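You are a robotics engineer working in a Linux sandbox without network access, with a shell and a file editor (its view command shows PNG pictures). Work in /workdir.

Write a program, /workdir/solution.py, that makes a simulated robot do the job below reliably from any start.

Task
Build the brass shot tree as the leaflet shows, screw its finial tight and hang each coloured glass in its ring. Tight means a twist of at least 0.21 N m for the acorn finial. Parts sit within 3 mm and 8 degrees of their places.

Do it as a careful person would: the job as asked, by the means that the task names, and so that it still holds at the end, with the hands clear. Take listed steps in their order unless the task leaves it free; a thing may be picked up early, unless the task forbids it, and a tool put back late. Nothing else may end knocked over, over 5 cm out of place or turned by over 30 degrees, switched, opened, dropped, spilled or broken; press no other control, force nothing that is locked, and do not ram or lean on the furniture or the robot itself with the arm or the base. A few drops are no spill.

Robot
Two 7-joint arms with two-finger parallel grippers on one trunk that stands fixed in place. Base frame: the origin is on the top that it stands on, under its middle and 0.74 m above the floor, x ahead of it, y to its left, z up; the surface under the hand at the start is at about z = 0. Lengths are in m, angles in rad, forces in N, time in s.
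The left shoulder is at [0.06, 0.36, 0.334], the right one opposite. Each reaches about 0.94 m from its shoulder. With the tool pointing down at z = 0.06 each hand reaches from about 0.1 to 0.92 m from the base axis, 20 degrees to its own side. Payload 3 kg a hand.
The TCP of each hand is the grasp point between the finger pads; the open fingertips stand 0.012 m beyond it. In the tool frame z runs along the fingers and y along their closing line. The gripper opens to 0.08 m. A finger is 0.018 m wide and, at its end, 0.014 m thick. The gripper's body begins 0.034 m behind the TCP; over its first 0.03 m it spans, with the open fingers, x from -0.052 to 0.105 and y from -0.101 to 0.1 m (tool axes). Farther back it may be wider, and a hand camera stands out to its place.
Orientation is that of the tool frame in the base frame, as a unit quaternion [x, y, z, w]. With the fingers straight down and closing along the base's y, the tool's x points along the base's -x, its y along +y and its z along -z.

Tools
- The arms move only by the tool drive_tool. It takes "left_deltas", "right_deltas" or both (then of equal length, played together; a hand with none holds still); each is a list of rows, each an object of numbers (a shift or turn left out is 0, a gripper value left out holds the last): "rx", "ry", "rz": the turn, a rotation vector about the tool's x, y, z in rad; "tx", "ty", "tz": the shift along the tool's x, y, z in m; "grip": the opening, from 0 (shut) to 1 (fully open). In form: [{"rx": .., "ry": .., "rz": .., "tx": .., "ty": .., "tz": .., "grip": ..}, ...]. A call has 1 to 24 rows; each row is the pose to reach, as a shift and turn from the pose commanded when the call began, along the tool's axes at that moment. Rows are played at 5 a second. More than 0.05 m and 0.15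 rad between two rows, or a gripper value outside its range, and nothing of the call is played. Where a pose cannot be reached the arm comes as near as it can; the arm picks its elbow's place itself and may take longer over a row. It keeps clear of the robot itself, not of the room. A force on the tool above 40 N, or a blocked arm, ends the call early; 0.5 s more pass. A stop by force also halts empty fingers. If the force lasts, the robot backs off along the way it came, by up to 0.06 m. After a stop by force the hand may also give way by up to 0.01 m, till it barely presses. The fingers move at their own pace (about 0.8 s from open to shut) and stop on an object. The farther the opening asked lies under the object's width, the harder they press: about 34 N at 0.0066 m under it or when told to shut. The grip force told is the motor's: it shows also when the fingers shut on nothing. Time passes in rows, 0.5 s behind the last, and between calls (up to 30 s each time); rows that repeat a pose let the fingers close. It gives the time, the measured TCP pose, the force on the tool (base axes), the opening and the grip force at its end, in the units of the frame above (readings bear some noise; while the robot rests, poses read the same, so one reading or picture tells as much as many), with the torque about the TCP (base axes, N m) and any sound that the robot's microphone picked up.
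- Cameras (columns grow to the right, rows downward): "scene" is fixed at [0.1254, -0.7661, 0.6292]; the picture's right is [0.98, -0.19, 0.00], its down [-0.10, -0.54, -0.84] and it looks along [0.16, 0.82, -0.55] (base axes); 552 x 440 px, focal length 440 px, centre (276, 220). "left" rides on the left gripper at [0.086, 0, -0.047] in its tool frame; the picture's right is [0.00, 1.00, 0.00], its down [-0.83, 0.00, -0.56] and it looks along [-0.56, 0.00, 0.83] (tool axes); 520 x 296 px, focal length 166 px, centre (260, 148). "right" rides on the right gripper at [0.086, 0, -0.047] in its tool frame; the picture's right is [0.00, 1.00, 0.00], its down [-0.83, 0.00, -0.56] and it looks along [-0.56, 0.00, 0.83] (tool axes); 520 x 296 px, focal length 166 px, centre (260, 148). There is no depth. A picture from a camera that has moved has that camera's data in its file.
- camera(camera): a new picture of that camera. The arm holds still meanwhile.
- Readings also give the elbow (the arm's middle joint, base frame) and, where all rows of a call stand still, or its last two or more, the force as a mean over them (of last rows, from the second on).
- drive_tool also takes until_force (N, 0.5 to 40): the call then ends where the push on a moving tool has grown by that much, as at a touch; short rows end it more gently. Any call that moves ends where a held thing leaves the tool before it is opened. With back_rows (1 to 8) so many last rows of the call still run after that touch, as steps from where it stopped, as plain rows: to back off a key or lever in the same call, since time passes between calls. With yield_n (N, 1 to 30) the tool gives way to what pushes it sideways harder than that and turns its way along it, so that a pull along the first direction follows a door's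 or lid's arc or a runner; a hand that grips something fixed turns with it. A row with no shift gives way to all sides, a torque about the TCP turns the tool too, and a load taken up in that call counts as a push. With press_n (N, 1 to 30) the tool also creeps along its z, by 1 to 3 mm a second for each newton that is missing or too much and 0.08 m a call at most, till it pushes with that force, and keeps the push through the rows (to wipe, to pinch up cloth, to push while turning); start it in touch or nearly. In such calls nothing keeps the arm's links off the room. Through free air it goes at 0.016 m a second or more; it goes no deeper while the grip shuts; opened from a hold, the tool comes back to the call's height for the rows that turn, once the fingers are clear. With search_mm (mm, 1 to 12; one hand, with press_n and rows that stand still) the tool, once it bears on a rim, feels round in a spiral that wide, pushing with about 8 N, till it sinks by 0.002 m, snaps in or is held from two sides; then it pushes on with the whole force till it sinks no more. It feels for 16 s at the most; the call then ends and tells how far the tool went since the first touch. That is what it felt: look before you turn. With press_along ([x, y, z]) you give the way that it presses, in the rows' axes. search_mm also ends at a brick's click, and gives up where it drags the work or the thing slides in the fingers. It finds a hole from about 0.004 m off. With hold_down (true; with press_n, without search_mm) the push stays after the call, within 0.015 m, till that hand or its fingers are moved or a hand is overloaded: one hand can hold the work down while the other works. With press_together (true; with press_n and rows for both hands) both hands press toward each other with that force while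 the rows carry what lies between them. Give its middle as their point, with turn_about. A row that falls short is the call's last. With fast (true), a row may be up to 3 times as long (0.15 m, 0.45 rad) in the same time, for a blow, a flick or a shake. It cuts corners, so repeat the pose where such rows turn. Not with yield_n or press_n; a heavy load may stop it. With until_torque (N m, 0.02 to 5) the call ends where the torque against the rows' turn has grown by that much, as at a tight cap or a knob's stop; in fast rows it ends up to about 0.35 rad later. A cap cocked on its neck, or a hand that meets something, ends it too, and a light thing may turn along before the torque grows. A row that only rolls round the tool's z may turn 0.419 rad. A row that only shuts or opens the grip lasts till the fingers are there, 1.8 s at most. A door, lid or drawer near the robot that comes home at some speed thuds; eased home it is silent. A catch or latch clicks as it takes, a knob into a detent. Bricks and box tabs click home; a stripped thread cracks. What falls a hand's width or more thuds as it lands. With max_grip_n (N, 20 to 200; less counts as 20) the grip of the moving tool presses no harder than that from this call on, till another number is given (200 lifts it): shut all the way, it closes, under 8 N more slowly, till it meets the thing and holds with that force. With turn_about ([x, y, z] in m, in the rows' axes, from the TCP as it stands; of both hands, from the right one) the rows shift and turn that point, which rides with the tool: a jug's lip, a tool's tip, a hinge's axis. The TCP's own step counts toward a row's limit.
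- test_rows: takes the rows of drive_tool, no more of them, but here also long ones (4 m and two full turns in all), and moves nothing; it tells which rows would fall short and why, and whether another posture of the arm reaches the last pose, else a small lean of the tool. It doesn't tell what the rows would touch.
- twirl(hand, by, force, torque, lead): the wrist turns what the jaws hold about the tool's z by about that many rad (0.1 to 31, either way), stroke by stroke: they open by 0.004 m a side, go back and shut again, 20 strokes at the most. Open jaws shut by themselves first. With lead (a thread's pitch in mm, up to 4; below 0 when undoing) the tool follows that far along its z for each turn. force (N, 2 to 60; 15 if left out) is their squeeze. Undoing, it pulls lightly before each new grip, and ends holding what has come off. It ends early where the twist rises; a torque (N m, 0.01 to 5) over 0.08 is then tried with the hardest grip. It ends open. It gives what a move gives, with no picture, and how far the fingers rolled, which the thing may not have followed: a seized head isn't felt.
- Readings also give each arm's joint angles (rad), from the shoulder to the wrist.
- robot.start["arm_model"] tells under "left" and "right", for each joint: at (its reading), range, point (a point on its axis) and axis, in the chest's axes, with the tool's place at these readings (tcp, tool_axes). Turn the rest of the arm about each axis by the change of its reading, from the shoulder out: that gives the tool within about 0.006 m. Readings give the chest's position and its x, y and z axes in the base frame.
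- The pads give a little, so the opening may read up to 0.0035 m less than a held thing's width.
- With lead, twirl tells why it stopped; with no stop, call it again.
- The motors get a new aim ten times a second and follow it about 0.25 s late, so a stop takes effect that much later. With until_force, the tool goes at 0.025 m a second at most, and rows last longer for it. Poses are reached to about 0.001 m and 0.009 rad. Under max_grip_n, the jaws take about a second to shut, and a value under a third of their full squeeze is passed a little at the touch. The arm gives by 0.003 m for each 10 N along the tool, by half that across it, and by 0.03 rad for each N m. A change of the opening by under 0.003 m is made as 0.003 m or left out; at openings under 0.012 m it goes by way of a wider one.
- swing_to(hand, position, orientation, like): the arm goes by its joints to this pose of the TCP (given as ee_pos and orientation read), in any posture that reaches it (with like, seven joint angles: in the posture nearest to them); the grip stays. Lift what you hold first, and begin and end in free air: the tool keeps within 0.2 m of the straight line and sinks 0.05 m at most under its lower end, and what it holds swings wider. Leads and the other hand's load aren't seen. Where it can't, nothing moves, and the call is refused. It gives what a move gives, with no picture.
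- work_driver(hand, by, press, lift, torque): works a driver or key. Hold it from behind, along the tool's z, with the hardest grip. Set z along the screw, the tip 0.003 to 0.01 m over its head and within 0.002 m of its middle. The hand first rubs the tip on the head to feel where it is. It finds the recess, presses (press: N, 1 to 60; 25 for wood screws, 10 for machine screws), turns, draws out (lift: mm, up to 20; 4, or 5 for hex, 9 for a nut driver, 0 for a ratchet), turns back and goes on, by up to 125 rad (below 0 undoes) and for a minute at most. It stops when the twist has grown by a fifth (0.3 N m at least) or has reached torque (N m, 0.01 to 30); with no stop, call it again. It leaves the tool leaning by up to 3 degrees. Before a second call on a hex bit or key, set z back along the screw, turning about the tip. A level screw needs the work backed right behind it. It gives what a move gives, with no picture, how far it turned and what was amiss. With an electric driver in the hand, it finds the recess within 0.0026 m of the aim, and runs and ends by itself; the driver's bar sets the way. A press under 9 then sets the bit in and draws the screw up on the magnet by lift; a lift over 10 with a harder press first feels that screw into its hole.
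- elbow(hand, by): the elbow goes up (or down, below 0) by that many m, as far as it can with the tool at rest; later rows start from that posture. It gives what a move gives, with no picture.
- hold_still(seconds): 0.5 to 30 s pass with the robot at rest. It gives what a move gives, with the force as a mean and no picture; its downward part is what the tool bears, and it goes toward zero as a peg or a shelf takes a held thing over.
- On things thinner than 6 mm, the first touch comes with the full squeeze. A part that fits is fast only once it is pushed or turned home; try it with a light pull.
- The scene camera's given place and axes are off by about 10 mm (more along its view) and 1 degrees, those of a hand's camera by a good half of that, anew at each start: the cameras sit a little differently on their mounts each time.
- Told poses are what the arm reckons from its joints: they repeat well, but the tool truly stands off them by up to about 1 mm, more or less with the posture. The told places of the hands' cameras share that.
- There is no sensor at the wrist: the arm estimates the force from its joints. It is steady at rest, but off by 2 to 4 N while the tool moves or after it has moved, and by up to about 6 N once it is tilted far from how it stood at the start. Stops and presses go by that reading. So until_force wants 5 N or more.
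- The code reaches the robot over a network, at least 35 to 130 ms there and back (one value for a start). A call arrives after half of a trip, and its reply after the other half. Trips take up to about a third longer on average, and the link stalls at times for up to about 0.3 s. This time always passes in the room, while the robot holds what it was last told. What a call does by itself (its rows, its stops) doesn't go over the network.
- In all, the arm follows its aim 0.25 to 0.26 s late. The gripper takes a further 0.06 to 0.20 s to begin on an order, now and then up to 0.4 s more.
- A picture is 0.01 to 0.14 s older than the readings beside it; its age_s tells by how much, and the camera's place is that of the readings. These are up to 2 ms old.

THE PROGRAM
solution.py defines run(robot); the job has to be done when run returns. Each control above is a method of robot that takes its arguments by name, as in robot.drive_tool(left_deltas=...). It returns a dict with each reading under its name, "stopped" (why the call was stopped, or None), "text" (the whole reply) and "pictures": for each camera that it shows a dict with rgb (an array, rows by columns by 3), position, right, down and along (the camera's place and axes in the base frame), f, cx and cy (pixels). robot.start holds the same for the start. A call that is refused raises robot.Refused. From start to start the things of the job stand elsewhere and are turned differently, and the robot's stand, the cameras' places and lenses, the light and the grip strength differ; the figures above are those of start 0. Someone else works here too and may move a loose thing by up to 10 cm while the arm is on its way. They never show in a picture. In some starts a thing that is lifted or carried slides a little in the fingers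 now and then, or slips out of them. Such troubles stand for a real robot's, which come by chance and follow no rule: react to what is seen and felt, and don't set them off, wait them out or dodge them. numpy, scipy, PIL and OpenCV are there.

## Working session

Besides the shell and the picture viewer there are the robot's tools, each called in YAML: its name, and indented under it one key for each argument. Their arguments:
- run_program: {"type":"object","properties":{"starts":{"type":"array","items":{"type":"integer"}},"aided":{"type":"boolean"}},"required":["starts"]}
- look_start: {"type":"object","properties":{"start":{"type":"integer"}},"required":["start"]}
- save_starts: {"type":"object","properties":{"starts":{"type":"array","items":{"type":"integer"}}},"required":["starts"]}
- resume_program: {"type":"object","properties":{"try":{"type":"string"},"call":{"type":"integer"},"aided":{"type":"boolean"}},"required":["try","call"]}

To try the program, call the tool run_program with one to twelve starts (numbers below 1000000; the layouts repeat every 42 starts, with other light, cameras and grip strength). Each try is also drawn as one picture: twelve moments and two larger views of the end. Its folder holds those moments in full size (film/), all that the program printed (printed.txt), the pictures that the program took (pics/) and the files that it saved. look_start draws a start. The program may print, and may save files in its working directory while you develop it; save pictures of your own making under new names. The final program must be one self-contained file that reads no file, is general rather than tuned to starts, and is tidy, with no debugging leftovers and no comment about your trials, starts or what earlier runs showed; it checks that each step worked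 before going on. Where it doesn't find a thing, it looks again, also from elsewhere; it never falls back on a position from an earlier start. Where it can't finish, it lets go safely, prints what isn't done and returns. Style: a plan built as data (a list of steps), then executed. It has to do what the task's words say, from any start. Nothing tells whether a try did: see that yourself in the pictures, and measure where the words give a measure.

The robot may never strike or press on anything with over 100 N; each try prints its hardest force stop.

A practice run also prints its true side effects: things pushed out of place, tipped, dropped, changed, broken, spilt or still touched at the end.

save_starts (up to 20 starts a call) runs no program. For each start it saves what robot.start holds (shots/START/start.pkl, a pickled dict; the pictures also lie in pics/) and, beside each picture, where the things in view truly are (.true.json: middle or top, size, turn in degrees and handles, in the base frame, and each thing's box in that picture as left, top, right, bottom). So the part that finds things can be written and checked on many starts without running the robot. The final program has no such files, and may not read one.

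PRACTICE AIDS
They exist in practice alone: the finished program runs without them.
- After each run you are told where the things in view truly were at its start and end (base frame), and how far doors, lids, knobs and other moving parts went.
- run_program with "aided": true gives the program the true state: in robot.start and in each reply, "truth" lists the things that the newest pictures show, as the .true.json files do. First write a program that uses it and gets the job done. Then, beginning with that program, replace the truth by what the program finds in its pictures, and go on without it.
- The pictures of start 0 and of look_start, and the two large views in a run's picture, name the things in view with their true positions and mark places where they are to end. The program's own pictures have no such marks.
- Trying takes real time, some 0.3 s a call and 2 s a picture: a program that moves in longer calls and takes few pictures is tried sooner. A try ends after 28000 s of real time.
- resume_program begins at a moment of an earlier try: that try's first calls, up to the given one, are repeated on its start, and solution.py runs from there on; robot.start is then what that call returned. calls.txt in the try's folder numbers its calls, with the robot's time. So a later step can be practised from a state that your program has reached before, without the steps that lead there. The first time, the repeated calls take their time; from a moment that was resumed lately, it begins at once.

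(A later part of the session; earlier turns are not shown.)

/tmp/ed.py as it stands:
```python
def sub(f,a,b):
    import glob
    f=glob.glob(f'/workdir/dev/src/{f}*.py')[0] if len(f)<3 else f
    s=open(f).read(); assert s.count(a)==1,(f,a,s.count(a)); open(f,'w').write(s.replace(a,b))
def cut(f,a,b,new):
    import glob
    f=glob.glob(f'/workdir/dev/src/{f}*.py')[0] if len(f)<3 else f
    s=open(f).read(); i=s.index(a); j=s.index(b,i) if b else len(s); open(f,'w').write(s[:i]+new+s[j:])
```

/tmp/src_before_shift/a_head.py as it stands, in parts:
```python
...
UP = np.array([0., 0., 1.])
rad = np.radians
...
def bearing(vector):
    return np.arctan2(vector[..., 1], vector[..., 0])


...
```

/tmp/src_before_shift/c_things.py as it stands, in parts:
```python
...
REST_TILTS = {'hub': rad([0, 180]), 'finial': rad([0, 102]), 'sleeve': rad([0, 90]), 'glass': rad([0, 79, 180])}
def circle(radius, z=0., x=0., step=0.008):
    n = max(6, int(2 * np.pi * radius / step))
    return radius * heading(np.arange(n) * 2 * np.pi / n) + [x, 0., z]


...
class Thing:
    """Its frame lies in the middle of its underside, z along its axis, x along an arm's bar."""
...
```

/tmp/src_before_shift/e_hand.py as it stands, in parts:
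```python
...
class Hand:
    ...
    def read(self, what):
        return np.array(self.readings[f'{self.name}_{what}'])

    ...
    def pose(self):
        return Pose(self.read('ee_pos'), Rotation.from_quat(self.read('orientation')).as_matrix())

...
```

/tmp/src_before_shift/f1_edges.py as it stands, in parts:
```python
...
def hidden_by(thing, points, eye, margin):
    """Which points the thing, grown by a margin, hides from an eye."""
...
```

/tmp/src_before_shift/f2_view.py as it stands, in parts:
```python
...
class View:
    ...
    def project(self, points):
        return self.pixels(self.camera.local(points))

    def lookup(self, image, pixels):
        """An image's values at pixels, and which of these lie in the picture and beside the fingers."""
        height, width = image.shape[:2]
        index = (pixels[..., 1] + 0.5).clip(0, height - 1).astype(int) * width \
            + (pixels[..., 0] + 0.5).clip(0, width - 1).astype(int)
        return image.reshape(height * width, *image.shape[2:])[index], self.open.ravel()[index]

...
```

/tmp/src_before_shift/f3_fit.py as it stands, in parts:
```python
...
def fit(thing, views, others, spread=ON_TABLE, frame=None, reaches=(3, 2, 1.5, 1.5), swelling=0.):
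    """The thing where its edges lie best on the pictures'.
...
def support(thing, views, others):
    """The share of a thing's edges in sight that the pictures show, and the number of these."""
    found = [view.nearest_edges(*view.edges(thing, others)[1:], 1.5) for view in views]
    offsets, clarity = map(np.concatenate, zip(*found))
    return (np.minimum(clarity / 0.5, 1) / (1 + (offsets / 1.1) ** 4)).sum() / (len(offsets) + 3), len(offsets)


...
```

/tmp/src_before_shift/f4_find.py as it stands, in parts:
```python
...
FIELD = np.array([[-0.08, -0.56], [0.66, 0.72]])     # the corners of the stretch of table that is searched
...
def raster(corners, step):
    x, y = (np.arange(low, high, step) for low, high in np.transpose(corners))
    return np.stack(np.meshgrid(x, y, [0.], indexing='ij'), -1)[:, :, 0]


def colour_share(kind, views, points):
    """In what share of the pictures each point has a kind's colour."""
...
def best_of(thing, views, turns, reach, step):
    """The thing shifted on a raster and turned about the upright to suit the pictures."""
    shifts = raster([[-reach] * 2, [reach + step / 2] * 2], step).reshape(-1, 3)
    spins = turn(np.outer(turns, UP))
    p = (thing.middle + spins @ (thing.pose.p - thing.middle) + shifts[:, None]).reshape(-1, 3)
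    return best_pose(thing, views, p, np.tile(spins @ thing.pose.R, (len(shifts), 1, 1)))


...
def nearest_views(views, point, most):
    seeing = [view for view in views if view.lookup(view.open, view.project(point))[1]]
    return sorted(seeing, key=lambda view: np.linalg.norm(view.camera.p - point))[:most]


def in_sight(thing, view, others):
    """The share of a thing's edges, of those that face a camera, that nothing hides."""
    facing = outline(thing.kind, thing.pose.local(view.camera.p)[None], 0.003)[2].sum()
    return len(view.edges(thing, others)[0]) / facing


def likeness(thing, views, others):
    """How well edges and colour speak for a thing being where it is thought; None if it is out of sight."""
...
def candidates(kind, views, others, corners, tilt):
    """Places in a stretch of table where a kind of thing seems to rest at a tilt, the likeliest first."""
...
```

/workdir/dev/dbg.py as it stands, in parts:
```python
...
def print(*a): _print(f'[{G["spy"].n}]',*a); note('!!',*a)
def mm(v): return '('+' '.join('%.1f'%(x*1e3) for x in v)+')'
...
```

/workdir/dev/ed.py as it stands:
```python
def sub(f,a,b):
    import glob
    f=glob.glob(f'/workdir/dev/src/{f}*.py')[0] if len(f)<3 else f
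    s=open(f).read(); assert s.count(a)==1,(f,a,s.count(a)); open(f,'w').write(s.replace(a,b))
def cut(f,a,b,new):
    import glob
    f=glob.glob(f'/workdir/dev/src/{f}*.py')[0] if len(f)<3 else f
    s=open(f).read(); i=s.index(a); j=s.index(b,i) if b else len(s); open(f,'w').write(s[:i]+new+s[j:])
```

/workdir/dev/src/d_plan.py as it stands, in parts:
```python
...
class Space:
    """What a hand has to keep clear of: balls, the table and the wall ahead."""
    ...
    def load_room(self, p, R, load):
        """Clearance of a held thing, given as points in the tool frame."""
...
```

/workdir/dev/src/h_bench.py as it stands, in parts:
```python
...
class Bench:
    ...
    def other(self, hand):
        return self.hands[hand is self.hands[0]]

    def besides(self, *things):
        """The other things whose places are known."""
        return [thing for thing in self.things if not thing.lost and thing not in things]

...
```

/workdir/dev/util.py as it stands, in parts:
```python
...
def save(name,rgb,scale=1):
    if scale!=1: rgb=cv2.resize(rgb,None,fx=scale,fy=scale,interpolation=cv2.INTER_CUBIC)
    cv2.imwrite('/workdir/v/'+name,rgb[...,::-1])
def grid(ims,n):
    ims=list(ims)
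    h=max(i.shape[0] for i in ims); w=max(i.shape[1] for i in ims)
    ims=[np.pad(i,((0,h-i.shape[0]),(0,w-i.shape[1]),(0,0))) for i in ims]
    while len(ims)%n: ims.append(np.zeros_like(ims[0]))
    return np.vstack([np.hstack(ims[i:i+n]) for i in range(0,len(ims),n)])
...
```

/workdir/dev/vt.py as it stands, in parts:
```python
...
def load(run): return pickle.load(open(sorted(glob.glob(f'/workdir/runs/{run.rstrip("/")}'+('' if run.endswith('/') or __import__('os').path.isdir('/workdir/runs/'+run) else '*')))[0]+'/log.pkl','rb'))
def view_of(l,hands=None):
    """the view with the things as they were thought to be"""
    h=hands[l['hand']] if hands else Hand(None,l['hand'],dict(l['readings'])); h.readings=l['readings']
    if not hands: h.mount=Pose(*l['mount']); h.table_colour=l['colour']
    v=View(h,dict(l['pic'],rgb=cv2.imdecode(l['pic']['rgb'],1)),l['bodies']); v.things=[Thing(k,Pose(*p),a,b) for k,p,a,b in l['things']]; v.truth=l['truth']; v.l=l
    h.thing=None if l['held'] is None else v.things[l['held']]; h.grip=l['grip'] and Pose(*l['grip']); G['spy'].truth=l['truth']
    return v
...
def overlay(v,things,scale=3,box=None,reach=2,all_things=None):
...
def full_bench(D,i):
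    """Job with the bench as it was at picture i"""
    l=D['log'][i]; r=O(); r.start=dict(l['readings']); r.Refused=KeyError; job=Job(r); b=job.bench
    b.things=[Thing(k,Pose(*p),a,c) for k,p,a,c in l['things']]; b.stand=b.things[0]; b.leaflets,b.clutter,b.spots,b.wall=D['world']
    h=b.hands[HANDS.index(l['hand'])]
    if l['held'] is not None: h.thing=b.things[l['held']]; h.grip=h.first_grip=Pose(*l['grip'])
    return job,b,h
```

```bash
cd /workdir/dev; cat src/f4_find.py | sed -n 1,130p; cat src/f3_fit.py
```

```text
# -------------------------------------------------------------------- finding

FIELD = np.array([[-0.08, -0.56], [0.66, 0.72]])     # the corners of the stretch of table that is searched
SIGNS = {                                            # by lightness, redness and yellowness against the table
    'stand': lambda light, red, yellow: (light < -0.3) & (yellow < -0.13) & (red > -0.25),
    'brass': lambda light, red, yellow: (yellow > 0.11) & (abs(red) < 0.17),
    'sleeve': lambda light, red, yellow: (light < -0.8) & (abs(red) < 0.16) & (abs(yellow + 0.05) < 0.22),
    'green glass': lambda light, red, yellow: (red < -0.15) & (yellow > 0.06),
    'orange glass': lambda light, red, yellow: (red > 0.24) & (yellow > 0.12),
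    'blue glass': lambda light, red, yellow: (yellow < -0.36) & (red < -0.03),
    'paper': lambda light, red, yellow: (light > -0.5) & (red < -0.04) & (abs(yellow + 0.16) < 0.09)}


def raster(corners, step):
    x, y = (np.arange(low, high, step) for low, high in np.transpose(corners))
    return np.stack(np.meshgrid(x, y, [0.], indexing='ij'), -1)[:, :, 0]


def colour_share(kind, views, points):
    """In what share of the pictures each point has a kind's colour."""
    sign, hits, looks = SIGNS.get(kind, SIGNS['brass']), 0, 0
    for view in views:
        tint, seen = view.lookup(view.tint, view.project(points))
        hits, looks = hits + (seen & sign(*np.moveaxis(tint, -1, 0))), looks + seen
    return hits / np.maximum(looks, min(len(views), 1 + len(views) // 5))


def peaks(image, places, radius, least, most):
    top = (image == ndimage.maximum_filter(image, 2 * radius + 1)) & (image > least)
    return places[top][np.argsort(-image[top])[:most]]


def find_stands(views, corners=FIELD):
    """Roughly, the likeliest first: dark discs with bare table round them, other than the robot's foot."""
    places = raster(corners, 0.006)
    share = colour_share('stand', views, places + DISC_TOP * UP)
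    radius = np.hypot(*np.mgrid[-19:20, -19:20]) * 0.006
    inside, around = radius < 0.07, abs(radius - 0.1) < 0.015
    contrast = ndimage.correlate(share, inside / inside.sum() - around / around.sum()) * (apart(places, UP) > 0.12)
    return [Thing('stand', standing(place)) for place in peaks(contrast, places, 10, 0.25, 3)]


def best_pose(thing, views, p, R):
    """The thing in that one of many poses which agrees best with the pictures."""
    sums, counts = np.sum([view.agreement(thing.kind, p, R) for view in views], 0)
    best = (sums / (counts + 0.3 * counts.max() + 1)).argmax()
    return replace(thing, pose=Pose(p[best], R[best]))


def best_of(thing, views, turns, reach, step):
    """The thing shifted on a raster and turned about the upright to suit the pictures."""
    shifts = raster([[-reach] * 2, [reach + step / 2] * 2], step).reshape(-1, 3)
    spins = turn(np.outer(turns, UP))
    p = (thing.middle + spins @ (thing.pose.p - thing.middle) + shifts[:, None]).reshape(-1, 3)
    return best_pose(thing, views, p, np.tile(spins @ thing.pose.R, (len(shifts), 1, 1)))


def best_slide(thing, view, turns):
    """The held thing slid between the pads and turned about the closing line to suit a picture."""
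    tool = view.tool
    shifts = raster([[-0.006] * 2, [0.007] * 2], 0.0015).reshape(-1, 3) @ tool.R.T[[0, 2, 1]]
    spins = turn(np.outer(turns, tool.R[:, 1]))
    p = (tool.p + spins @ (thing.pose.p - tool.p) + shifts[:, None]).reshape(-1, 3)
    return best_pose(thing, [view], p, np.tile(spins @ thing.pose.R, (len(shifts), 1, 1)))


def nearest_views(views, point, most):
    seeing = [view for view in views if view.lookup(view.open, view.project(point))[1]]
    return sorted(seeing, key=lambda view: np.linalg.norm(view.camera.p - point))[:most]


def in_sight(thing, view, others):
    """The share of a thing's edges, of those that face a camera, that nothing hides."""
    facing = outline(thing.kind, thing.pose.local(view.camera.p)[None], 0.003)[2].sum()
    return len(view.edges(thing, others)[0]) / facing


def likeness(thing, views, others):
    """How well edges and colour speak for a thing being where it is thought; None if it is out of sight."""
    edges, count = support(thing, views, others)
    if count < 15:
        return None
    if thing.kind in REACH:        # it has edges enough, and its flat hub may glare white
        return edges
    levels = np.array([0.25, 0.5, 0.75]) * thing.height
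    points = thing.pose.carry(np.concatenate([circle(0.7 * thing.radius_at(z), z) for z in levels]))
    colour = colour_share(thing.kind, views, points).mean()
    return edges * min(1., 0.35 + 1.3 * colour)


def candidates(kind, views, others, corners, tilt):
    """Places in a stretch of table where a kind of thing seems to rest at a tilt, the likeliest first."""
    thing, places, found = Thing(kind, None), raster(corners, 0.003), []
    fallen = np.sin(tilt) > 0.5
    if fallen:
        heights = [thing.profile[:, 0].mean()]
    else:
        heights = np.array([0.15, 0.5, 0.85]) * thing.height
    stand = next((other for other in others if other.kind == 'stand'), None)
    if stand:
        places[..., 2] = DISC_TOP * (apart(places, stand.pose.p) < DISC_RADIUS)
    share = np.mean([colour_share(kind, views, places + z * UP) for z in heights], 0)
    for other in others:
        if other.pose.p[2] < 0.03:
            share[apart(places, other.middle) < (0.02 if other is stand else other.profile[:, 0].max() + 0.004)] = 0
    share = ndimage.gaussian_filter(share, thing.profile[:, 0].max() / 0.006)
    for place in peaks(share, places, 4, 0.17, 20 if kind in REACH else 8):
        near = nearest_views(views, place + 0.01 * UP, 6)
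        if not near:
            continue
        thing.pose = (resting(thing, place, tilt) if tilt else standing(place)).shifted(place[2] * UP)
        if fallen:
            guess = best_of(thing, near, rad(np.arange(0, 360, 15)), 0.009, 0.003)
        elif kind in REACH:
            hub = best_of(Thing('hub', thing.pose), near, [0.], 0.012, 0.002)
            guess = best_of(Thing(kind, hub.pose), near, rad(np.arange(0, 180, 1.5)), 0., 1.)
        else:
            guess = best_of(thing, near, [0.], 0.012, 0.002)
        guess = fit(guess, near, others)
        found.append((likeness(guess, near, others) or 0., guess))
    return sorted(found, key=lambda entry: -entry[0])


def find_leaflets(views):
    """Balls over the leaflets, which lean back from a sharp edge of paper on the table."""
    places = raster([[0.36, -1.], [0.78, 1.]], 0.005)
    paper = ndimage.uniform_filter(colour_share('paper', views, places), (3, 11))
    behind = ndimage.uniform_filter1d(paper, 16, 0, origin=-8)


# -------------------------------------------------------------------- fitting

ON_TABLE = np.array([0.01, 0.01, 0., 0., 0., 0.15])      # spreads: shifts along three axes, turns about them
MOUNT = np.array([0.005, 0.005, 0.01, 0.012, 0.012, 0.012])
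POSTURE = np.array([5e-4, 5e-4, 5e-4, 7e-4, 7e-4, 7e-4])


def nudge(x):
    return Pose(x[:3], turn(x[3:]))


def evidence(view, thing, others, reach):
    """A thing's edge points, what a shift of each does in pixels, how far off each lies, and its weight."""
    points, pixels, normals = view.edges(thing, others)
    offsets, clarity = view.nearest_edges(pixels, normals, reach)
    points, camera = thing.pose.carry(points), view.camera
    scale = view.f / camera.local(points)[:, 2:]
    pulls = scale * np.column_stack([normals, -((pixels - view.centre) * normals).sum(1) / view.f]) @ camera.R.T
    return points, pulls, offsets, 3 * clarity * (clarity > 0.3) * np.minimum(1, 0.0012 * scale[:, 0])


def leverage(frame, points, pulls):
    return np.hstack([pulls @ frame.R, np.cross(points - frame.p, pulls) @ frame.R])


def best_step(J, offsets, weights, x, reach):
    """A least-squares step, in units of the spreads, that gives little weight to stray edges."""
    step = np.zeros(len(x))
    for scale in reach * np.array([1., 0.5, 0.35, 0.35]):
        weighted = J.T * weights / (1 + ((offsets - J @ step) / scale) ** 2)
        step = np.linalg.solve(weighted @ J + np.eye(len(x)), weighted @ offsets - x)
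    return step


def fit(thing, views, others, spread=ON_TABLE, frame=None, reaches=(3, 2, 1.5, 1.5), swelling=0.):
    """The thing where its edges lie best on the pictures'.

    It moves along a frame's axes; with swelling, its outline may look so much too wide or narrow."""
    frame = frame or Pose(thing.pose.p)
    rest, x = frame.inverse() @ thing.pose, np.zeros(6)
    for reach in reaches:
        points, pulls, offsets, weights = map(np.concatenate, zip(*(evidence(v, thing, others, reach) for v in views)))
        outward = np.sign((pulls * (points - thing.middle)).sum(1)) * np.linalg.norm(pulls, axis=1)
        J = np.column_stack([leverage(frame, points, pulls) * spread, outward * swelling])
        x += best_step(J, offsets, weights, np.r_[x, 0.], reach)[:6]
        thing = replace(thing, pose=frame @ nudge(x * spread) @ rest)
    return thing


def support(thing, views, others):
    """The share of a thing's edges in sight that the pictures show, and the number of these."""
    found = [view.nearest_edges(*view.edges(thing, others)[1:], 1.5) for view in views]
    offsets, clarity = map(np.concatenate, zip(*found))
    return (np.minimum(clarity / 0.5, 1) / (1 + (offsets / 1.1) ** 4)).sum() / (len(offsets) + 3), len(offsets)


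def calibrate(stand, views, reaches, below=np.inf):
    """Fits the stand's place, the cameras' mounts and each picture's own small error together."""
    hands = list(dict.fromkeys(view.hand for view in views))
    for reach in reaches:
        x = np.concatenate([np.zeros(6), *(np.r_[h.mount.p, rotvec(h.mount.R)] / MOUNT for h in hands),
                            *(view.error for view in views)])
        rows = []
        for k, view in enumerate(views):
            points, pulls, offsets, weights = evidence(view, stand, [], reach)
            J = np.zeros((len(points), len(x) // 6, 6))
            J[:, 0] = leverage(stand.pose, points, pulls) * ON_TABLE
            J[:, 1 + hands.index(view.hand)] = -leverage(view.camera, points, pulls) * MOUNT
            J[:, 1 + len(hands) + k] = -leverage(view.camera, points, pulls) * POSTURE
            rows.append((J.reshape(-1, len(x)), offsets, weights * (points[:, 2] < below)))
        x = (x + best_step(*map(np.concatenate, zip(*rows)), x, reach)).reshape(-1, 6)
        stand.pose = stand.pose @ nudge(x[0] * ON_TABLE)
        for hand, mount in zip(hands, x[1:]):
            hand.mount = nudge(mount * MOUNT)
        for view, error in zip(views, x[1 + len(hands):]):
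            view.settle(error)


def table_colour(views):
    points = np.stack(np.meshgrid(np.arange(0.15, 0.5, 0.01), np.arange(-0.3, 0.45, 0.01), [0.]), -1).reshape(-1, 3)
    samples = (view.lookup(view.rgb, view.project(points)) for view in views)
    return np.median(np.concatenate([colour[seen] for colour, seen in samples]), 0)
```

```bash
cd /workdir/dev; cat > /tmp/s2.py <<'EOF'
exec(open('/workdir/dev/vt.py').read())
D=load('046_start39'); L=D['log']; print(len(L))
ims=[]
true=np.array([0.392,0.279,0.012])
for i,l in enumerate(L):
    v=view_of(l); u=v.project(true)
    if 0<u[0]<520 and 0<u[1]<296:
        im=overlay(v,[],scale=5,box=(true,25)); cv2.putText(im,str(i),(5,20),0,0.7,(255,0,0),2); ims.append(im)
for i,l in enumerate(L):
    v=view_of(l); p=np.array([0.2599,-0.2076,0.02]); u=v.project(p)
    if 0<u[0]<520 and 0<u[1]<296 and len(ims)<20:
        im=overlay(v,[],scale=5,box=(p,25)); cv2.putText(im,'F%d'%i,(5,20),0,0.7,(0,0,255),2); ims.append(im)
save('a.png',grid(ims,5))
EOF
python /tmp/s2.py
```

```text
17
```

View /workdir/v/a.png

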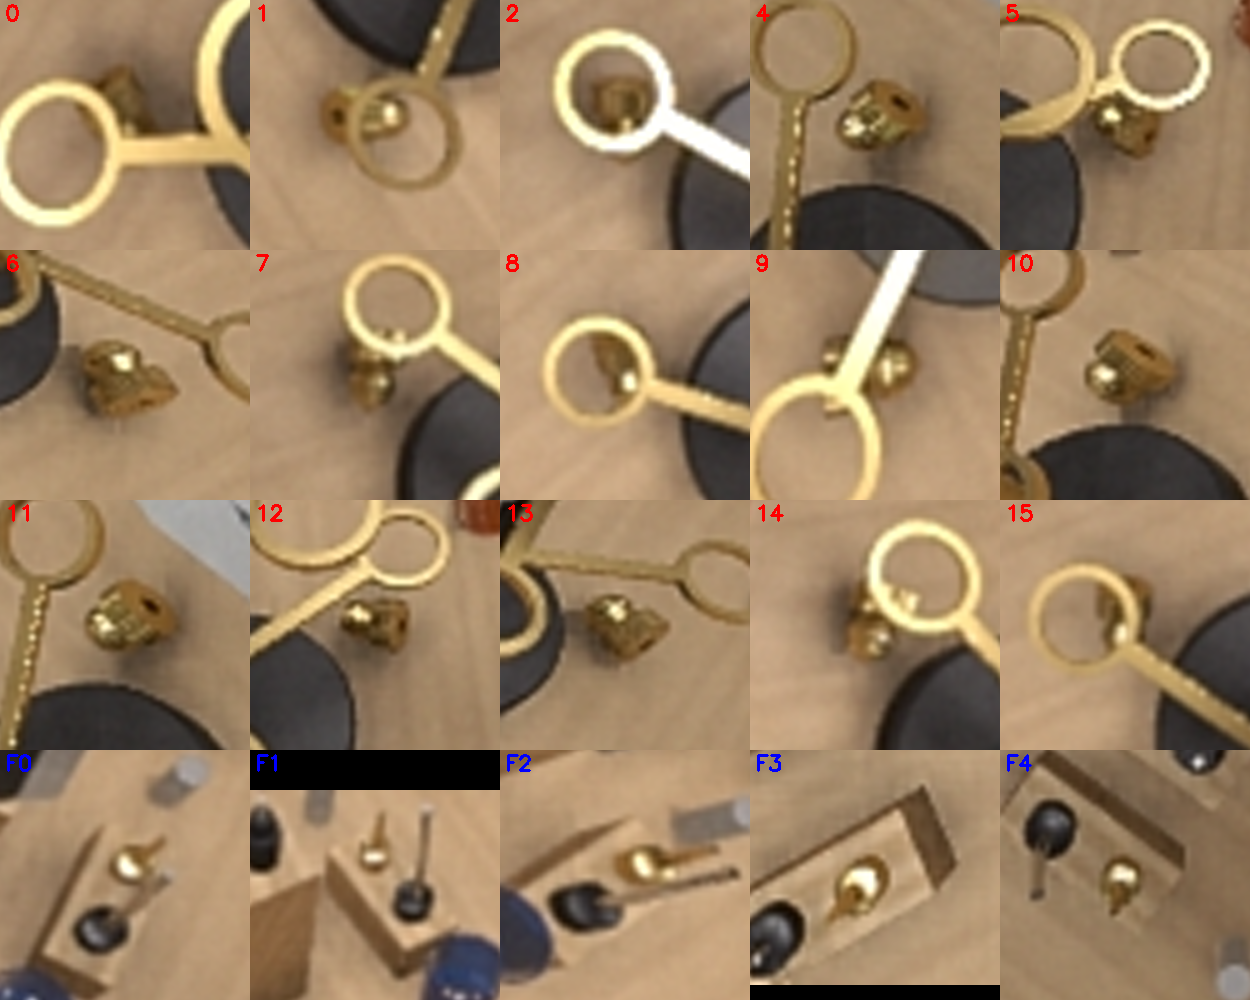

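```bash
cd /workdir/dev; sed -n 130,190p src/f4_find.py; cat src/f2_view.py; cat > /tmp/s3.py <<'EOF'
exec(open('/workdir/dev/vt.py').read())
D=load('046_start39'); L=D['log']
true=np.array([0.392,0.279,0.012])
job,b,h=full_bench(D,2); th=next(t for t in b.things if t.lost); others=b.besides(th)
ims=[]
for n in (3,10,17):
    V=[view_of(l) for l in L[:n]]
    places=raster([true[:2]-0.2,true[:2]+0.2],0.003); share=colour_share('finial',V,places+0.0095*UP); s2=ndimage.gaussian_filter(share,0.0139/0.006)
    for s in (share,s2*2):
        im=cv2.cvtColor(cv2.resize((s*255).clip(0,255).astype(np.uint8),None,fx=3,fy=3,interpolation=0),8); cv2.circle(im,(200,200),20,(255,0,0),1); ims.append(im)
    print(n,s2[66,66],s2[60:73,60:73].max(),[(round(s,2),mm(t.middle)) for s,t in candidates('finial',V,others,FIELD,REST_TILTS['finial'][1])])
save('a.png',grid(ims[::2]+ims[1::2],3))
EOF
python /tmp/s3.py
```

```text
    behind = ndimage.uniform_filter1d(paper, 16, 0, origin=-8)
    edge = np.minimum(np.roll(paper, -2, 0) - np.roll(paper, 2, 0), behind + 0.1)[2:-16]
    front, sharp = places[2 + edge.argmax(0), 0, 0], ndimage.binary_opening(edge.max(0) > 0.3, np.ones(8))
    if not sharp.any():
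        return np.zeros((0, 4))
    y = places[0, :, 1]
    front = np.interp(y, y[sharp], ndimage.median_filter(front[sharp], 15))
    feet = np.column_stack([front, y, 0 * y])[ndimage.binary_closing(sharp, np.ones(20))][1::5]
    face = feet[:, None] + np.outer(np.linspace(0, 0.29, 12), [0.5, 0., 0.866]) + [0.017, 0., -0.01]
    return padded(face.reshape(-1, 3), 0.023)


def wooden(view):
    return (np.abs(view.tint) < [0.25, 0.06, 0.08]).all(2)


def bare_pixels(view):
    """Where a picture shows a stretch of bare table, or any wide and even surface."""
    x, y = (cv2.GaussianBlur(slope, (0, 0), 0.8) for slope in view.slopes)
    slope = np.sqrt((x * x + y * y).sum(2))
    even = ndimage.binary_opening(slope < max(0.016, 2.4 * np.percentile(slope, 30)), np.ones((2, 2)))
    labels = ndimage.label(even)[0]
    size = np.bincount(labels.ravel(), 1 + 7 * wooden(view).ravel())
    return ndimage.binary_dilation(even & (size[labels] > 4000))


def find_clutter(views, things, fixed):
    """Balls over what else stands about, as high as the pictures leave it possible; and spots of open table."""
    places = raster(FIELD, 0.01)[:, :, None] + np.outer(np.arange(0.005, 0.16, 0.01), UP)
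    foot = places[:, :, 0]
    free, looks = np.zeros((2, *places.shape[:3]))
    table, shown = np.zeros((2, *foot.shape[:2]))
    for view in views:
        pixels = view.project(places)
        bare, seen = view.lookup(bare_pixels(view), pixels)
        free, looks = free + (bare & seen), looks + seen
        table += (bare & seen)[..., 0] & view.lookup(wooden(view), pixels[:, :, 0])[0]
        shown += seen[..., 0] & ~hidden_by_balls(view.bodies, foot.reshape(-1, 3), view.camera.p).reshape(shown.shape)
    ours = cKDTree(np.concatenate([thing.balls()[:, :2] for thing in things])).query(foot[..., :2])[0] < 0.026
    known = ours | (shown < 2)
    for *centre, radius in fixed[fixed[:, 2] < 0.1]:
        known |= apart(foot, centre) < radius + 0.025
    solid = np.logical_and.accumulate((free <= looks // 8)[..., 1:], 2) & ~known[..., None]
    solid[..., :7] |= solid[..., 3:4]
    solid = ndimage.binary_dilation(solid & solid[..., 2:3])
    spots = ndimage.binary_erosion(ours | (table >= 2), iterations=4)
    return padded(places[:, :, 1:][solid & ~ndimage.binary_erosion(solid)], 0.008), foot[::2, ::2][spots[::2, ::2]]


def hexagon_yaw(stand, views):
    """The bearing of a corner of the post, from the directions of the edges round its top."""
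    patch = raster([[-0.009] * 2, [0.009] * 2], 0.0002)
    inside, total = apart(patch, UP) < 0.0085, 0
    for view in views:
        if apart(view.camera.p, stand.pose.p) < 0.01:
            pixels = view.project(patch + at_height(stand.pose.p, HEX_TOP)).astype(np.float32)
            image = cv2.GaussianBlur(np.log(cv2.remap(view.rgb, pixels, None, cv2.INTER_CUBIC).clip(0) + 10), (0, 0), 1.5)
            x, y = np.gradient(image @ np.array([1., 0., -0.5]))
            slope = x + 1j * y
            total += (inside * slope ** 6 / (abs(slope) ** 4 + 1e-12) / (abs(slope) ** 2 + 0.05 ** 2)).sum()
    return np.angle(-total) / 6


# ------------------------------------------------------------------- pictures

FINGER = [[(x, y, z) for x in (-0.009, 0.009) for y, z in section] for section in (
    [(0.0003, 0.0105), (0.0135, 0.0105), (0.016, -0.012), (0.0003, -0.012)],
    [(0.004, -0.008), (0.015, 0.), (0.04, -0.04), (0.015, -0.04)])]


class View:
    """A picture from a hand's camera."""

    def __init__(self, hand, picture, bodies):
        self.hand, self.tool, self.gap, self.bodies = hand, hand.pose, hand.gap, bodies
        axes = np.column_stack([picture['right'], picture['down'], picture['along']])
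        self.told = Pose(np.array(picture['position']), turn(rotvec(axes)))
        self.f, self.centre = picture['f'], np.array([picture['cx'], picture['cy']]) - 0.5
        self.rgb = np.asarray(picture['rgb'], np.float32)
        self.settle(np.zeros(6))

    def settle(self, error):
        """Works out where the camera stood, and which pixels the fingers leave open."""
        self.error, self.camera = error, self.told @ self.hand.mount @ nudge(error * POSTURE)
        mask = np.zeros(self.rgb.shape[:2], np.uint8)
        mask[1:-1, 1:-1] = 1
        for piece, side in product(FINGER, (1, -1)):
            corners = self.project(self.tool.carry((np.array(piece) + [0., self.gap / 2, 0.]) * [1, side, 1]))
            cv2.fillConvexPoly(mask, cv2.convexHull(np.rint(corners).astype(np.int32)), 0)
        self.open = cv2.erode(mask, np.ones((3, 3))) > 0

    def pixels(self, local):
        return self.centre + self.f * local[..., :2] / np.maximum(local[..., 2:], 1e-3)

    def project(self, points):
        return self.pixels(self.camera.local(points))

    def lookup(self, image, pixels):
        """An image's values at pixels, and which of these lie in the picture and beside the fingers."""
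        height, width = image.shape[:2]
        index = (pixels[..., 1] + 0.5).clip(0, height - 1).astype(int) * width \
            + (pixels[..., 0] + 0.5).clip(0, width - 1).astype(int)
        return image.reshape(height * width, *image.shape[2:])[index], self.open.ravel()[index]

    @cached_property
    def tint(self):
        """Lightness, redness and yellowness against the table, as logarithms."""
        ratio = np.log((cv2.GaussianBlur(self.rgb, (0, 0), 0.7) + 8) / (self.hand.table_colour + 8))
        return (ratio @ np.array([[1 / 3, 1, 0], [1 / 3, -1, 1], [1 / 3, 0, -1]])).astype(np.float32)

    @cached_property
    def slopes(self):
        """How lightness and colour change along the columns and the rows."""
        mixed = self.rgb / self.hand.table_colour @ np.array([[1 / 3, 2, 0], [1 / 3, -2, 2], [1 / 3, 0, -2]])
        mixed = cv2.GaussianBlur(mixed.astype(np.float32), (0, 0), 0.6)
        return [cv2.Scharr(mixed, -1, *order, scale=1 / 32) for order in ((1, 0), (0, 1))]

    @cached_property
    def lines(self):
        """The direction across the edge at each pixel, as a doubled angle."""
        x, y = self.slopes
        xx, xy, yy = (x * x).sum(2), (x * y).sum(2), (y * y).sum(2)
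        return cv2.GaussianBlur(np.dstack([xx - yy, 2 * xy]) / (xx + yy + 0.045 ** 2)[..., None], (0, 0), 1.5)

    def across(self, points, directions):
        """Unit normals, in the picture, of edges given in the camera's frame."""
        run = directions[..., :2] * points[..., 2:] - points[..., :2] * directions[..., 2:]
        return run[..., ::-1] * [1, -1] / (np.linalg.norm(run, axis=-1, keepdims=True) + 1e-12)

    def agreement(self, kind, p, R):
        """For many poses of a thing: the summed agreement of its edges with the picture, and their number."""
        camera = self.camera
        p, R = camera.local(p).astype(np.float32), (R.transpose(0, 2, 1) @ camera.R).astype(np.float32)
        points, directions, shown = outline(kind, -(R @ p[..., None])[..., 0], 0.006)
        points, directions = points @ R + p[:, None], directions @ R
        x, y = np.moveaxis(self.across(points, directions), -1, 0)
        line, seen = self.lookup(self.lines, self.pixels(points))
        shown = shown & seen
        return (shown * (line[..., 0] * (x * x - y * y) + line[..., 1] * 2 * x * y)).sum(1), shown.sum(1)

    def edges(self, thing, others, step=0.003):
        """A thing's edge points that are in sight, in its own frame, with their pixels and normals."""
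        camera = self.camera
        points, directions, shown = (a[0] for a in outline(thing.kind, thing.pose.local(camera.p)[None], step))
        world = thing.pose.carry(points)
        shown = shown & self.lookup(self.open, self.project(world))[1] & ~hidden_by(thing, world, camera.p, -4e-4)
        shown &= ~hidden_by_balls(self.bodies, world, camera.p)
        for other in others:
            shown &= ~hidden_by(other, world, camera.p, 0.001)
        local = camera.local(world[shown])
        return points[shown], self.pixels(local), self.across(local, directions[shown] @ thing.pose.R.T @ camera.R)

    def nearest_edges(self, pixels, normals, reach):
        """How far along each normal the picture has an edge, and how clear that is."""
        offsets = np.arange(-reach - 0.5, reach + 0.6, 0.5)
        if not len(pixels):
            return np.zeros(0), np.zeros(0)
        line = (pixels[:, None] + offsets[:, None] * normals[:, None]).astype(np.float32)
        x, y = (cv2.remap(slope, line, None, cv2.INTER_CUBIC) for slope in self.slopes)
        nx, ny = normals.T[..., None, None]
        strength, skew = np.linalg.norm(x * nx + y * ny, axis=2), np.linalg.norm(y * nx - x * ny, axis=2)
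        before, here, after = strength[:, :-2], strength[:, 1:-1], strength[:, 2:]
        clarity = (here ** 2 - 2 * skew[:, 1:-1] ** 2) / (here ** 2 + 0.05 ** 2) * (here >= before) * (here > after)
        best = np.arange(len(pixels)), (clarity * here ** 0.3 * np.exp(-(offsets[1:-1] / reach) ** 2)).argmax(1)
        shift = 0.25 * (before - after)[best] / np.minimum((before + after - 2 * here)[best], -1e-9)
        return offsets[1:-1][best[1]] + shift.clip(-0.25, 0.25), clarity[best].clip(0, None)
3 0.7884164392469271 0.9033280048813326 [(np.float64(0.36), '(354.6 -166.9 12.7)'), (np.float64(0.34), '(395.0 273.8 12.7)'), (np.float64(0.31), '(360.6 -214.7 12.7)'), (np.float64(0.28), '(246.0 -343.8 12.7)'), (np.float64(0.08), '(-71.4 261.5 12.7)'), (0.0, '(61.0 226.0 12.7)'), (0.0, '(75.0 218.5 12.7)'), (0.0, '(-10.7 261.2 12.7)')]
10 0.7816882011739897 0.8335387983834334 [(np.float64(0.34), '(395.2 275.0 12.7)'), (np.float64(0.28), '(365.5 -177.3 12.7)'), (np.float64(0.23), '(247.4 -355.0 12.7)'), (np.float64(0.18), '(250.6 -219.1 12.7)'), (np.float64(0.15), '(329.1 262.6 26.7)'), (np.float64(0.13), '(283.0 216.4 26.7)'), (np.float64(0.09), '(236.3 269.1 26.7)'), (np.float64(0.07), '(202.5 183.7 12.7)')]
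17 0.8037482771785986 0.8568827662407688 [(np.float64(0.41), '(397.8 267.5 12.7)'), (np.float64(0.25), '(247.0 -355.4 12.7)'), (np.float64(0.17), '(342.9 -182.5 12.7)'), (np.float64(0.16), '(373.3 -183.3 12.7)'), (np.float64(0.14), '(236.7 261.0 26.7)'), (np.float64(0.12), '(274.0 220.8 26.7)'), (np.float64(0.09), '(211.8 210.6 12.7)'), (np.float64(0.08), '(273.3 248.2 26.7)')]
```

View /workdir/v/a.png

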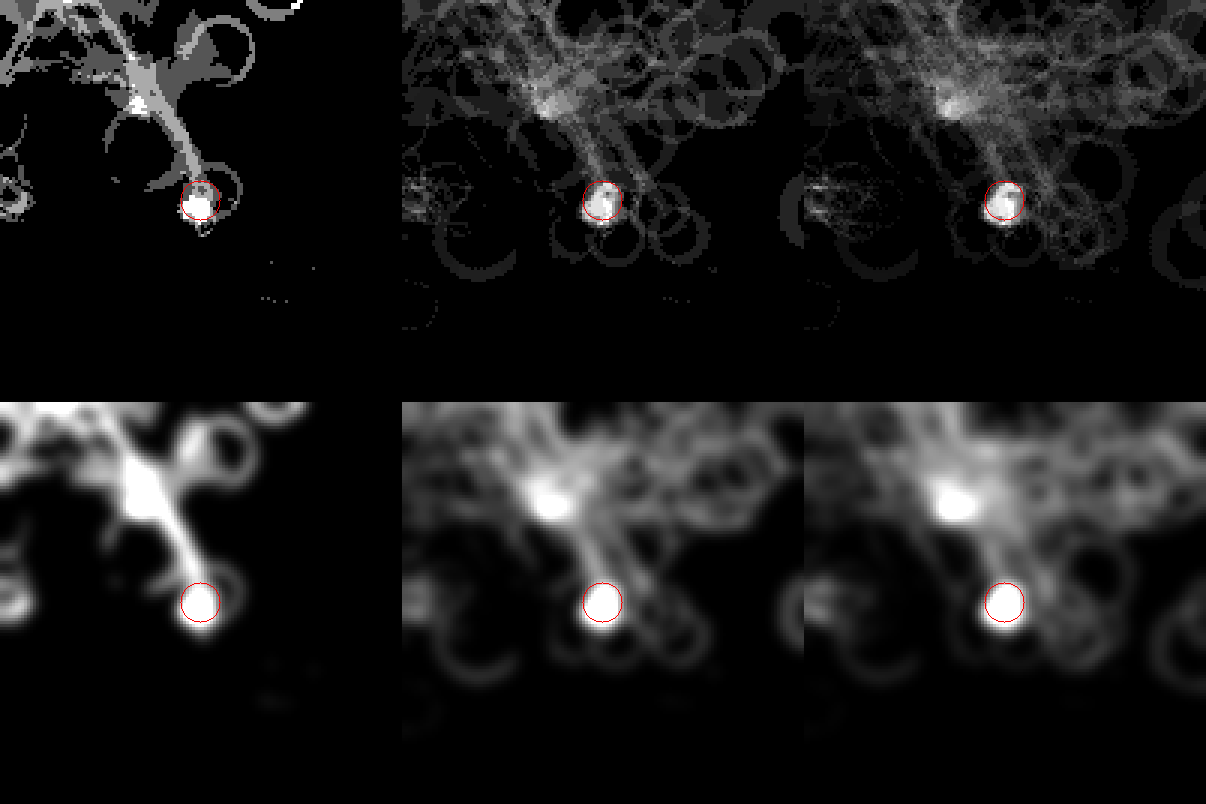

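```bash
cd /workdir/dev; sed -n 60,106p src/f1_edges.py; ls ../runs/*/log.pkl | wc -l; cat > e1.py <<'EOF'
from ed import *
cut('f4','''def nearest_views(views, point, most):''','''def in_sight(''','''def clearest_views(views, point, others, most):
    """The pictures that show a point from nearest by, with little in front of it."""
    around = np.concatenate([circle(radius, step=0.005) for radius in (0.007, 0.014, 0.021)]) + point

    def hindrance(view):
        hidden = np.any([hidden_by(other, around, view.camera.p, 0.001) for other in others if other.placed], 0)
        return np.linalg.norm(view.camera.p - point) + hidden.mean()

    return sorted((view for view in views if view.lookup(view.open, view.project(point))[1]), key=hindrance)[:most]


''')
sub('f4','''nearest_views(views, place + 0.01 * UP, 6)''','''clearest_views(views, place + 0.01 * UP, others, 6)''')
sub('f4','''            guess = best_of(thing, near, rad(np.arange(0, 360, 15)), 0.009, 0.003)
''','''            guesses = [best_of(thing, near, turns, 0.009, 0.003) for turns in rad(np.arange(0, 360, 15)).reshape(4, -1)]
''')
sub('f4','''            guess = best_of(Thing(kind, hub.pose), near, rad(np.arange(0, 180, 1.5)), 0., 1.)
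''','''            guesses = [best_of(Thing(kind, hub.pose), near, rad(np.arange(0, 180, 1.5)), 0., 1.)]
''')
sub('f4','''            guess = best_of(thing, near, [0.], 0.012, 0.002)
        guess = fit(guess, near, others)
        found.append((likeness(guess, near, others) or 0., guess))
''','''            guesses = [best_of(thing, near, [0.], 0.012, 0.002)]
        fits = [fit(guess, near, others) for guess in guesses]
        found += [(likeness(guess, near, others) or 0., guess) for guess in fits]
''')
EOF
python e1.py; rm e1.py; cat > /tmp/s3.py <<'EOF'
exec(open('/workdir/dev/vt.py').read())
D=load('046_start39'); L=D['log']
true=np.array([0.392,0.279,0.012])
job,b,h=full_bench(D,2); th=next(t for t in b.things if t.lost); others=b.besides(th)
for n in (3,10,17):
    V=[view_of(l) for l in L[:n]]; t0=time.time()
    print(n,[(float(round(s,2)),mm(t.middle),round(np.degrees(bearing(t.pose.R[:,2])))) for s,t in candidates('finial',V,others,FIELD,REST_TILTS['finial'][1])][:6],time.time()-t0)
print([t for t in L[0]['truth'] if 'finial' in t['name']])
print(Space(b.clutter,9).load_room(np.array([[0.2599,-0.2076,0.0205]]),np.eye(3)[None],np.zeros((1,3))))
EOF
python /tmp/s3.py
```

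```text
        n = int(np.clip(np.linalg.norm(np.subtract(b, a)) / step, 4, 20))
        edges += [[*point, *unit(np.subtract(b, a)), *first, *second, True]
                  for point in np.linspace(a, b, 2 * n + 1)[1::2]]
    return np.array(edges, np.float32), np.array(flanks, np.float32)


def outline(kind, eyes, step):
    """For each eye, in the thing's frame: edge points, their directions and which of them face it."""
    edges, flanks = edge_table(kind, step)
    eyes = eyes.astype(np.float32)
    first, second = (eyes @ n.T > (n * edges[:, :3]).sum(1) for n in (edges[:, 6:9], edges[:, 9:12]))
    shown = np.where(edges[:, 12] > 0, first | second, first ^ second)
    x, radius, z, out, up, side = flanks.T
    to_x, to_y = eyes[:, :1] - x, eyes[:, 1:2]
    cosine = (radius - up / out * (eyes[:, 2:] - z)) / (np.hypot(to_x, to_y) + 1e-9)
    angle = np.arctan2(to_y, to_x) + side * np.arccos(cosine.clip(-1, 1))
    c, s = np.cos(angle), np.sin(angle)
    every = (len(eyes), len(edges), 3)
    return (np.concatenate([np.broadcast_to(edges[:, :3], every),
                            np.stack([x + radius * c, radius * s, z + 0 * c], -1)], 1),
            np.concatenate([np.broadcast_to(edges[:, 3:6], every), np.stack([-up * c, -up * s, out + 0 * c], -1)], 1),
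            np.concatenate([shown, np.abs(cosine) < 0.97], 1))


def hidden_by(thing, points, eye, margin):
    """Which points the thing, grown by a margin, hides from an eye."""
    points, eye = thing.pose.local(points), thing.pose.local(eye)
    ray = eye - points
    levels = np.r_[thing.profile[:, 1] - 2e-4, thing.profile[:, 1] + 2e-4, thing.height - 7e-4, 7e-4, 5e-4, PLATE - 5e-4]
    nearest = -(points[:, :2] * ray[:, :2]).sum(1) / ((ray[:, :2] ** 2).sum(1) + 1e-12)
    share = np.column_stack([nearest, (levels - points[:, 2:]) / (ray[:, 2:] + 1e-12)])
    share = share.clip(0.001 / np.linalg.norm(ray, axis=1, keepdims=True), 1)
    x, y, z = np.moveaxis(points[:, None] + share[..., None] * ray[:, None], -1, 0)
    hit = (np.hypot(x, y) < thing.radius_at(z) + margin) & (abs(z - thing.height / 2) < thing.height / 2 + margin)
    if thing.kind in REACH:
        reach = REACH[thing.kind]
        ring = abs(np.hypot(abs(x) - reach, y) - (RING_OUT + RING_IN) / 2) < (RING_OUT - RING_IN) / 2 + margin
        bar = (abs(x) < reach - RING_IN - 0.001) & (abs(y) < BAR_HALF + margin)
        hit |= (ring | bar) & (abs(z - PLATE / 2) < PLATE / 2 + margin)
    return hit.any(1)


def hidden_by_balls(balls, points, eye):
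    ray, centre = points - eye, balls[:, :3] - eye
    length = np.linalg.norm(ray, axis=1, keepdims=True)
    along = ray / length @ centre.T
    return (((centre ** 2).sum(1) - along ** 2 < balls[:, 3] ** 2) & (along > 0) & (along < length)).any(1)
59
3 [(0.71, '(53.9 217.4 12.7)', 89), (0.64, '(77.7 218.5 12.7)', 91), (0.59, '(391.9 277.3 12.7)', 153), (0.36, '(354.6 -166.9 12.7)', -7), (0.36, '(354.6 -166.9 12.7)', -5), (0.34, '(395.0 273.8 12.7)', -44)] 1.3996546268463135
10 [(0.62, '(391.7 278.0 12.7)', 151), (0.38, '(392.3 272.9 12.7)', 174), (0.35, '(395.6 273.4 12.7)', -21), (0.33, '(375.0 -180.4 12.7)', -81), (0.32, '(395.6 275.6 12.7)', -6), (0.29, '(253.6 -218.5 12.7)', -106)] 4.701169729232788
17 [(0.63, '(392.6 278.1 12.7)', 153), (0.46, '(396.5 276.1 12.7)', -39), (0.45, '(394.3 281.5 12.7)', 175), (0.38, '(397.6 278.1 12.7)', 29), (0.28, '(235.6 -363.0 12.7)', -109), (0.26, '(374.9 -179.2 12.7)', -79)] 7.198138952255249
[{'name': 'acorn finial', 'centre': [0.392, 0.279, 0.012], 'size': [0.028, 0.028, 0.042], 'yaw': 174.0, 'tilt': 103, 'foot_top_z': [-0.007, 0.032]}]
[-0.002]
```

```bash
cd /workdir/dev; cat > /tmp/s3.py <<'EOF'
exec(open('/workdir/dev/vt.py').read())
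D=load('046_start39'); L=D['log']
job,b,h=full_bench(D,2); th=next(t for t in b.things if t.lost); others=b.besides(th)
V=[view_of(l) for l in L[:3]]; ims=[]
for s,t in candidates('finial',V,others,FIELD,REST_TILTS['finial'][1])[:3]:
    print(s,t.middle,[support(t,[v],others) for v in V])
    ims+=[overlay(v,[t],scale=6,box=(t.middle,25),all_things=others+[t]) for v in V]
save('a.png',grid(ims,3))
EOF
python /tmp/s3.py
```

```text
0.7126147309612836 [0.054 0.217 0.013] [(np.float64(0.0), 0), (np.float64(0.7126147309612836), 49), (np.float64(0.0), 0)]
0.64010909356978 [0.078 0.218 0.013] [(np.float64(0.016685226707085013), 20), (np.float64(0.64010909356978), 42), (np.float64(0.0), 0)]
0.5906795504676324 [0.392 0.277 0.013] [(np.float64(0.45953479418360366), 69), (np.float64(0.7797405012246401), 76), (np.float64(0.48309062237049766), 81)]
```

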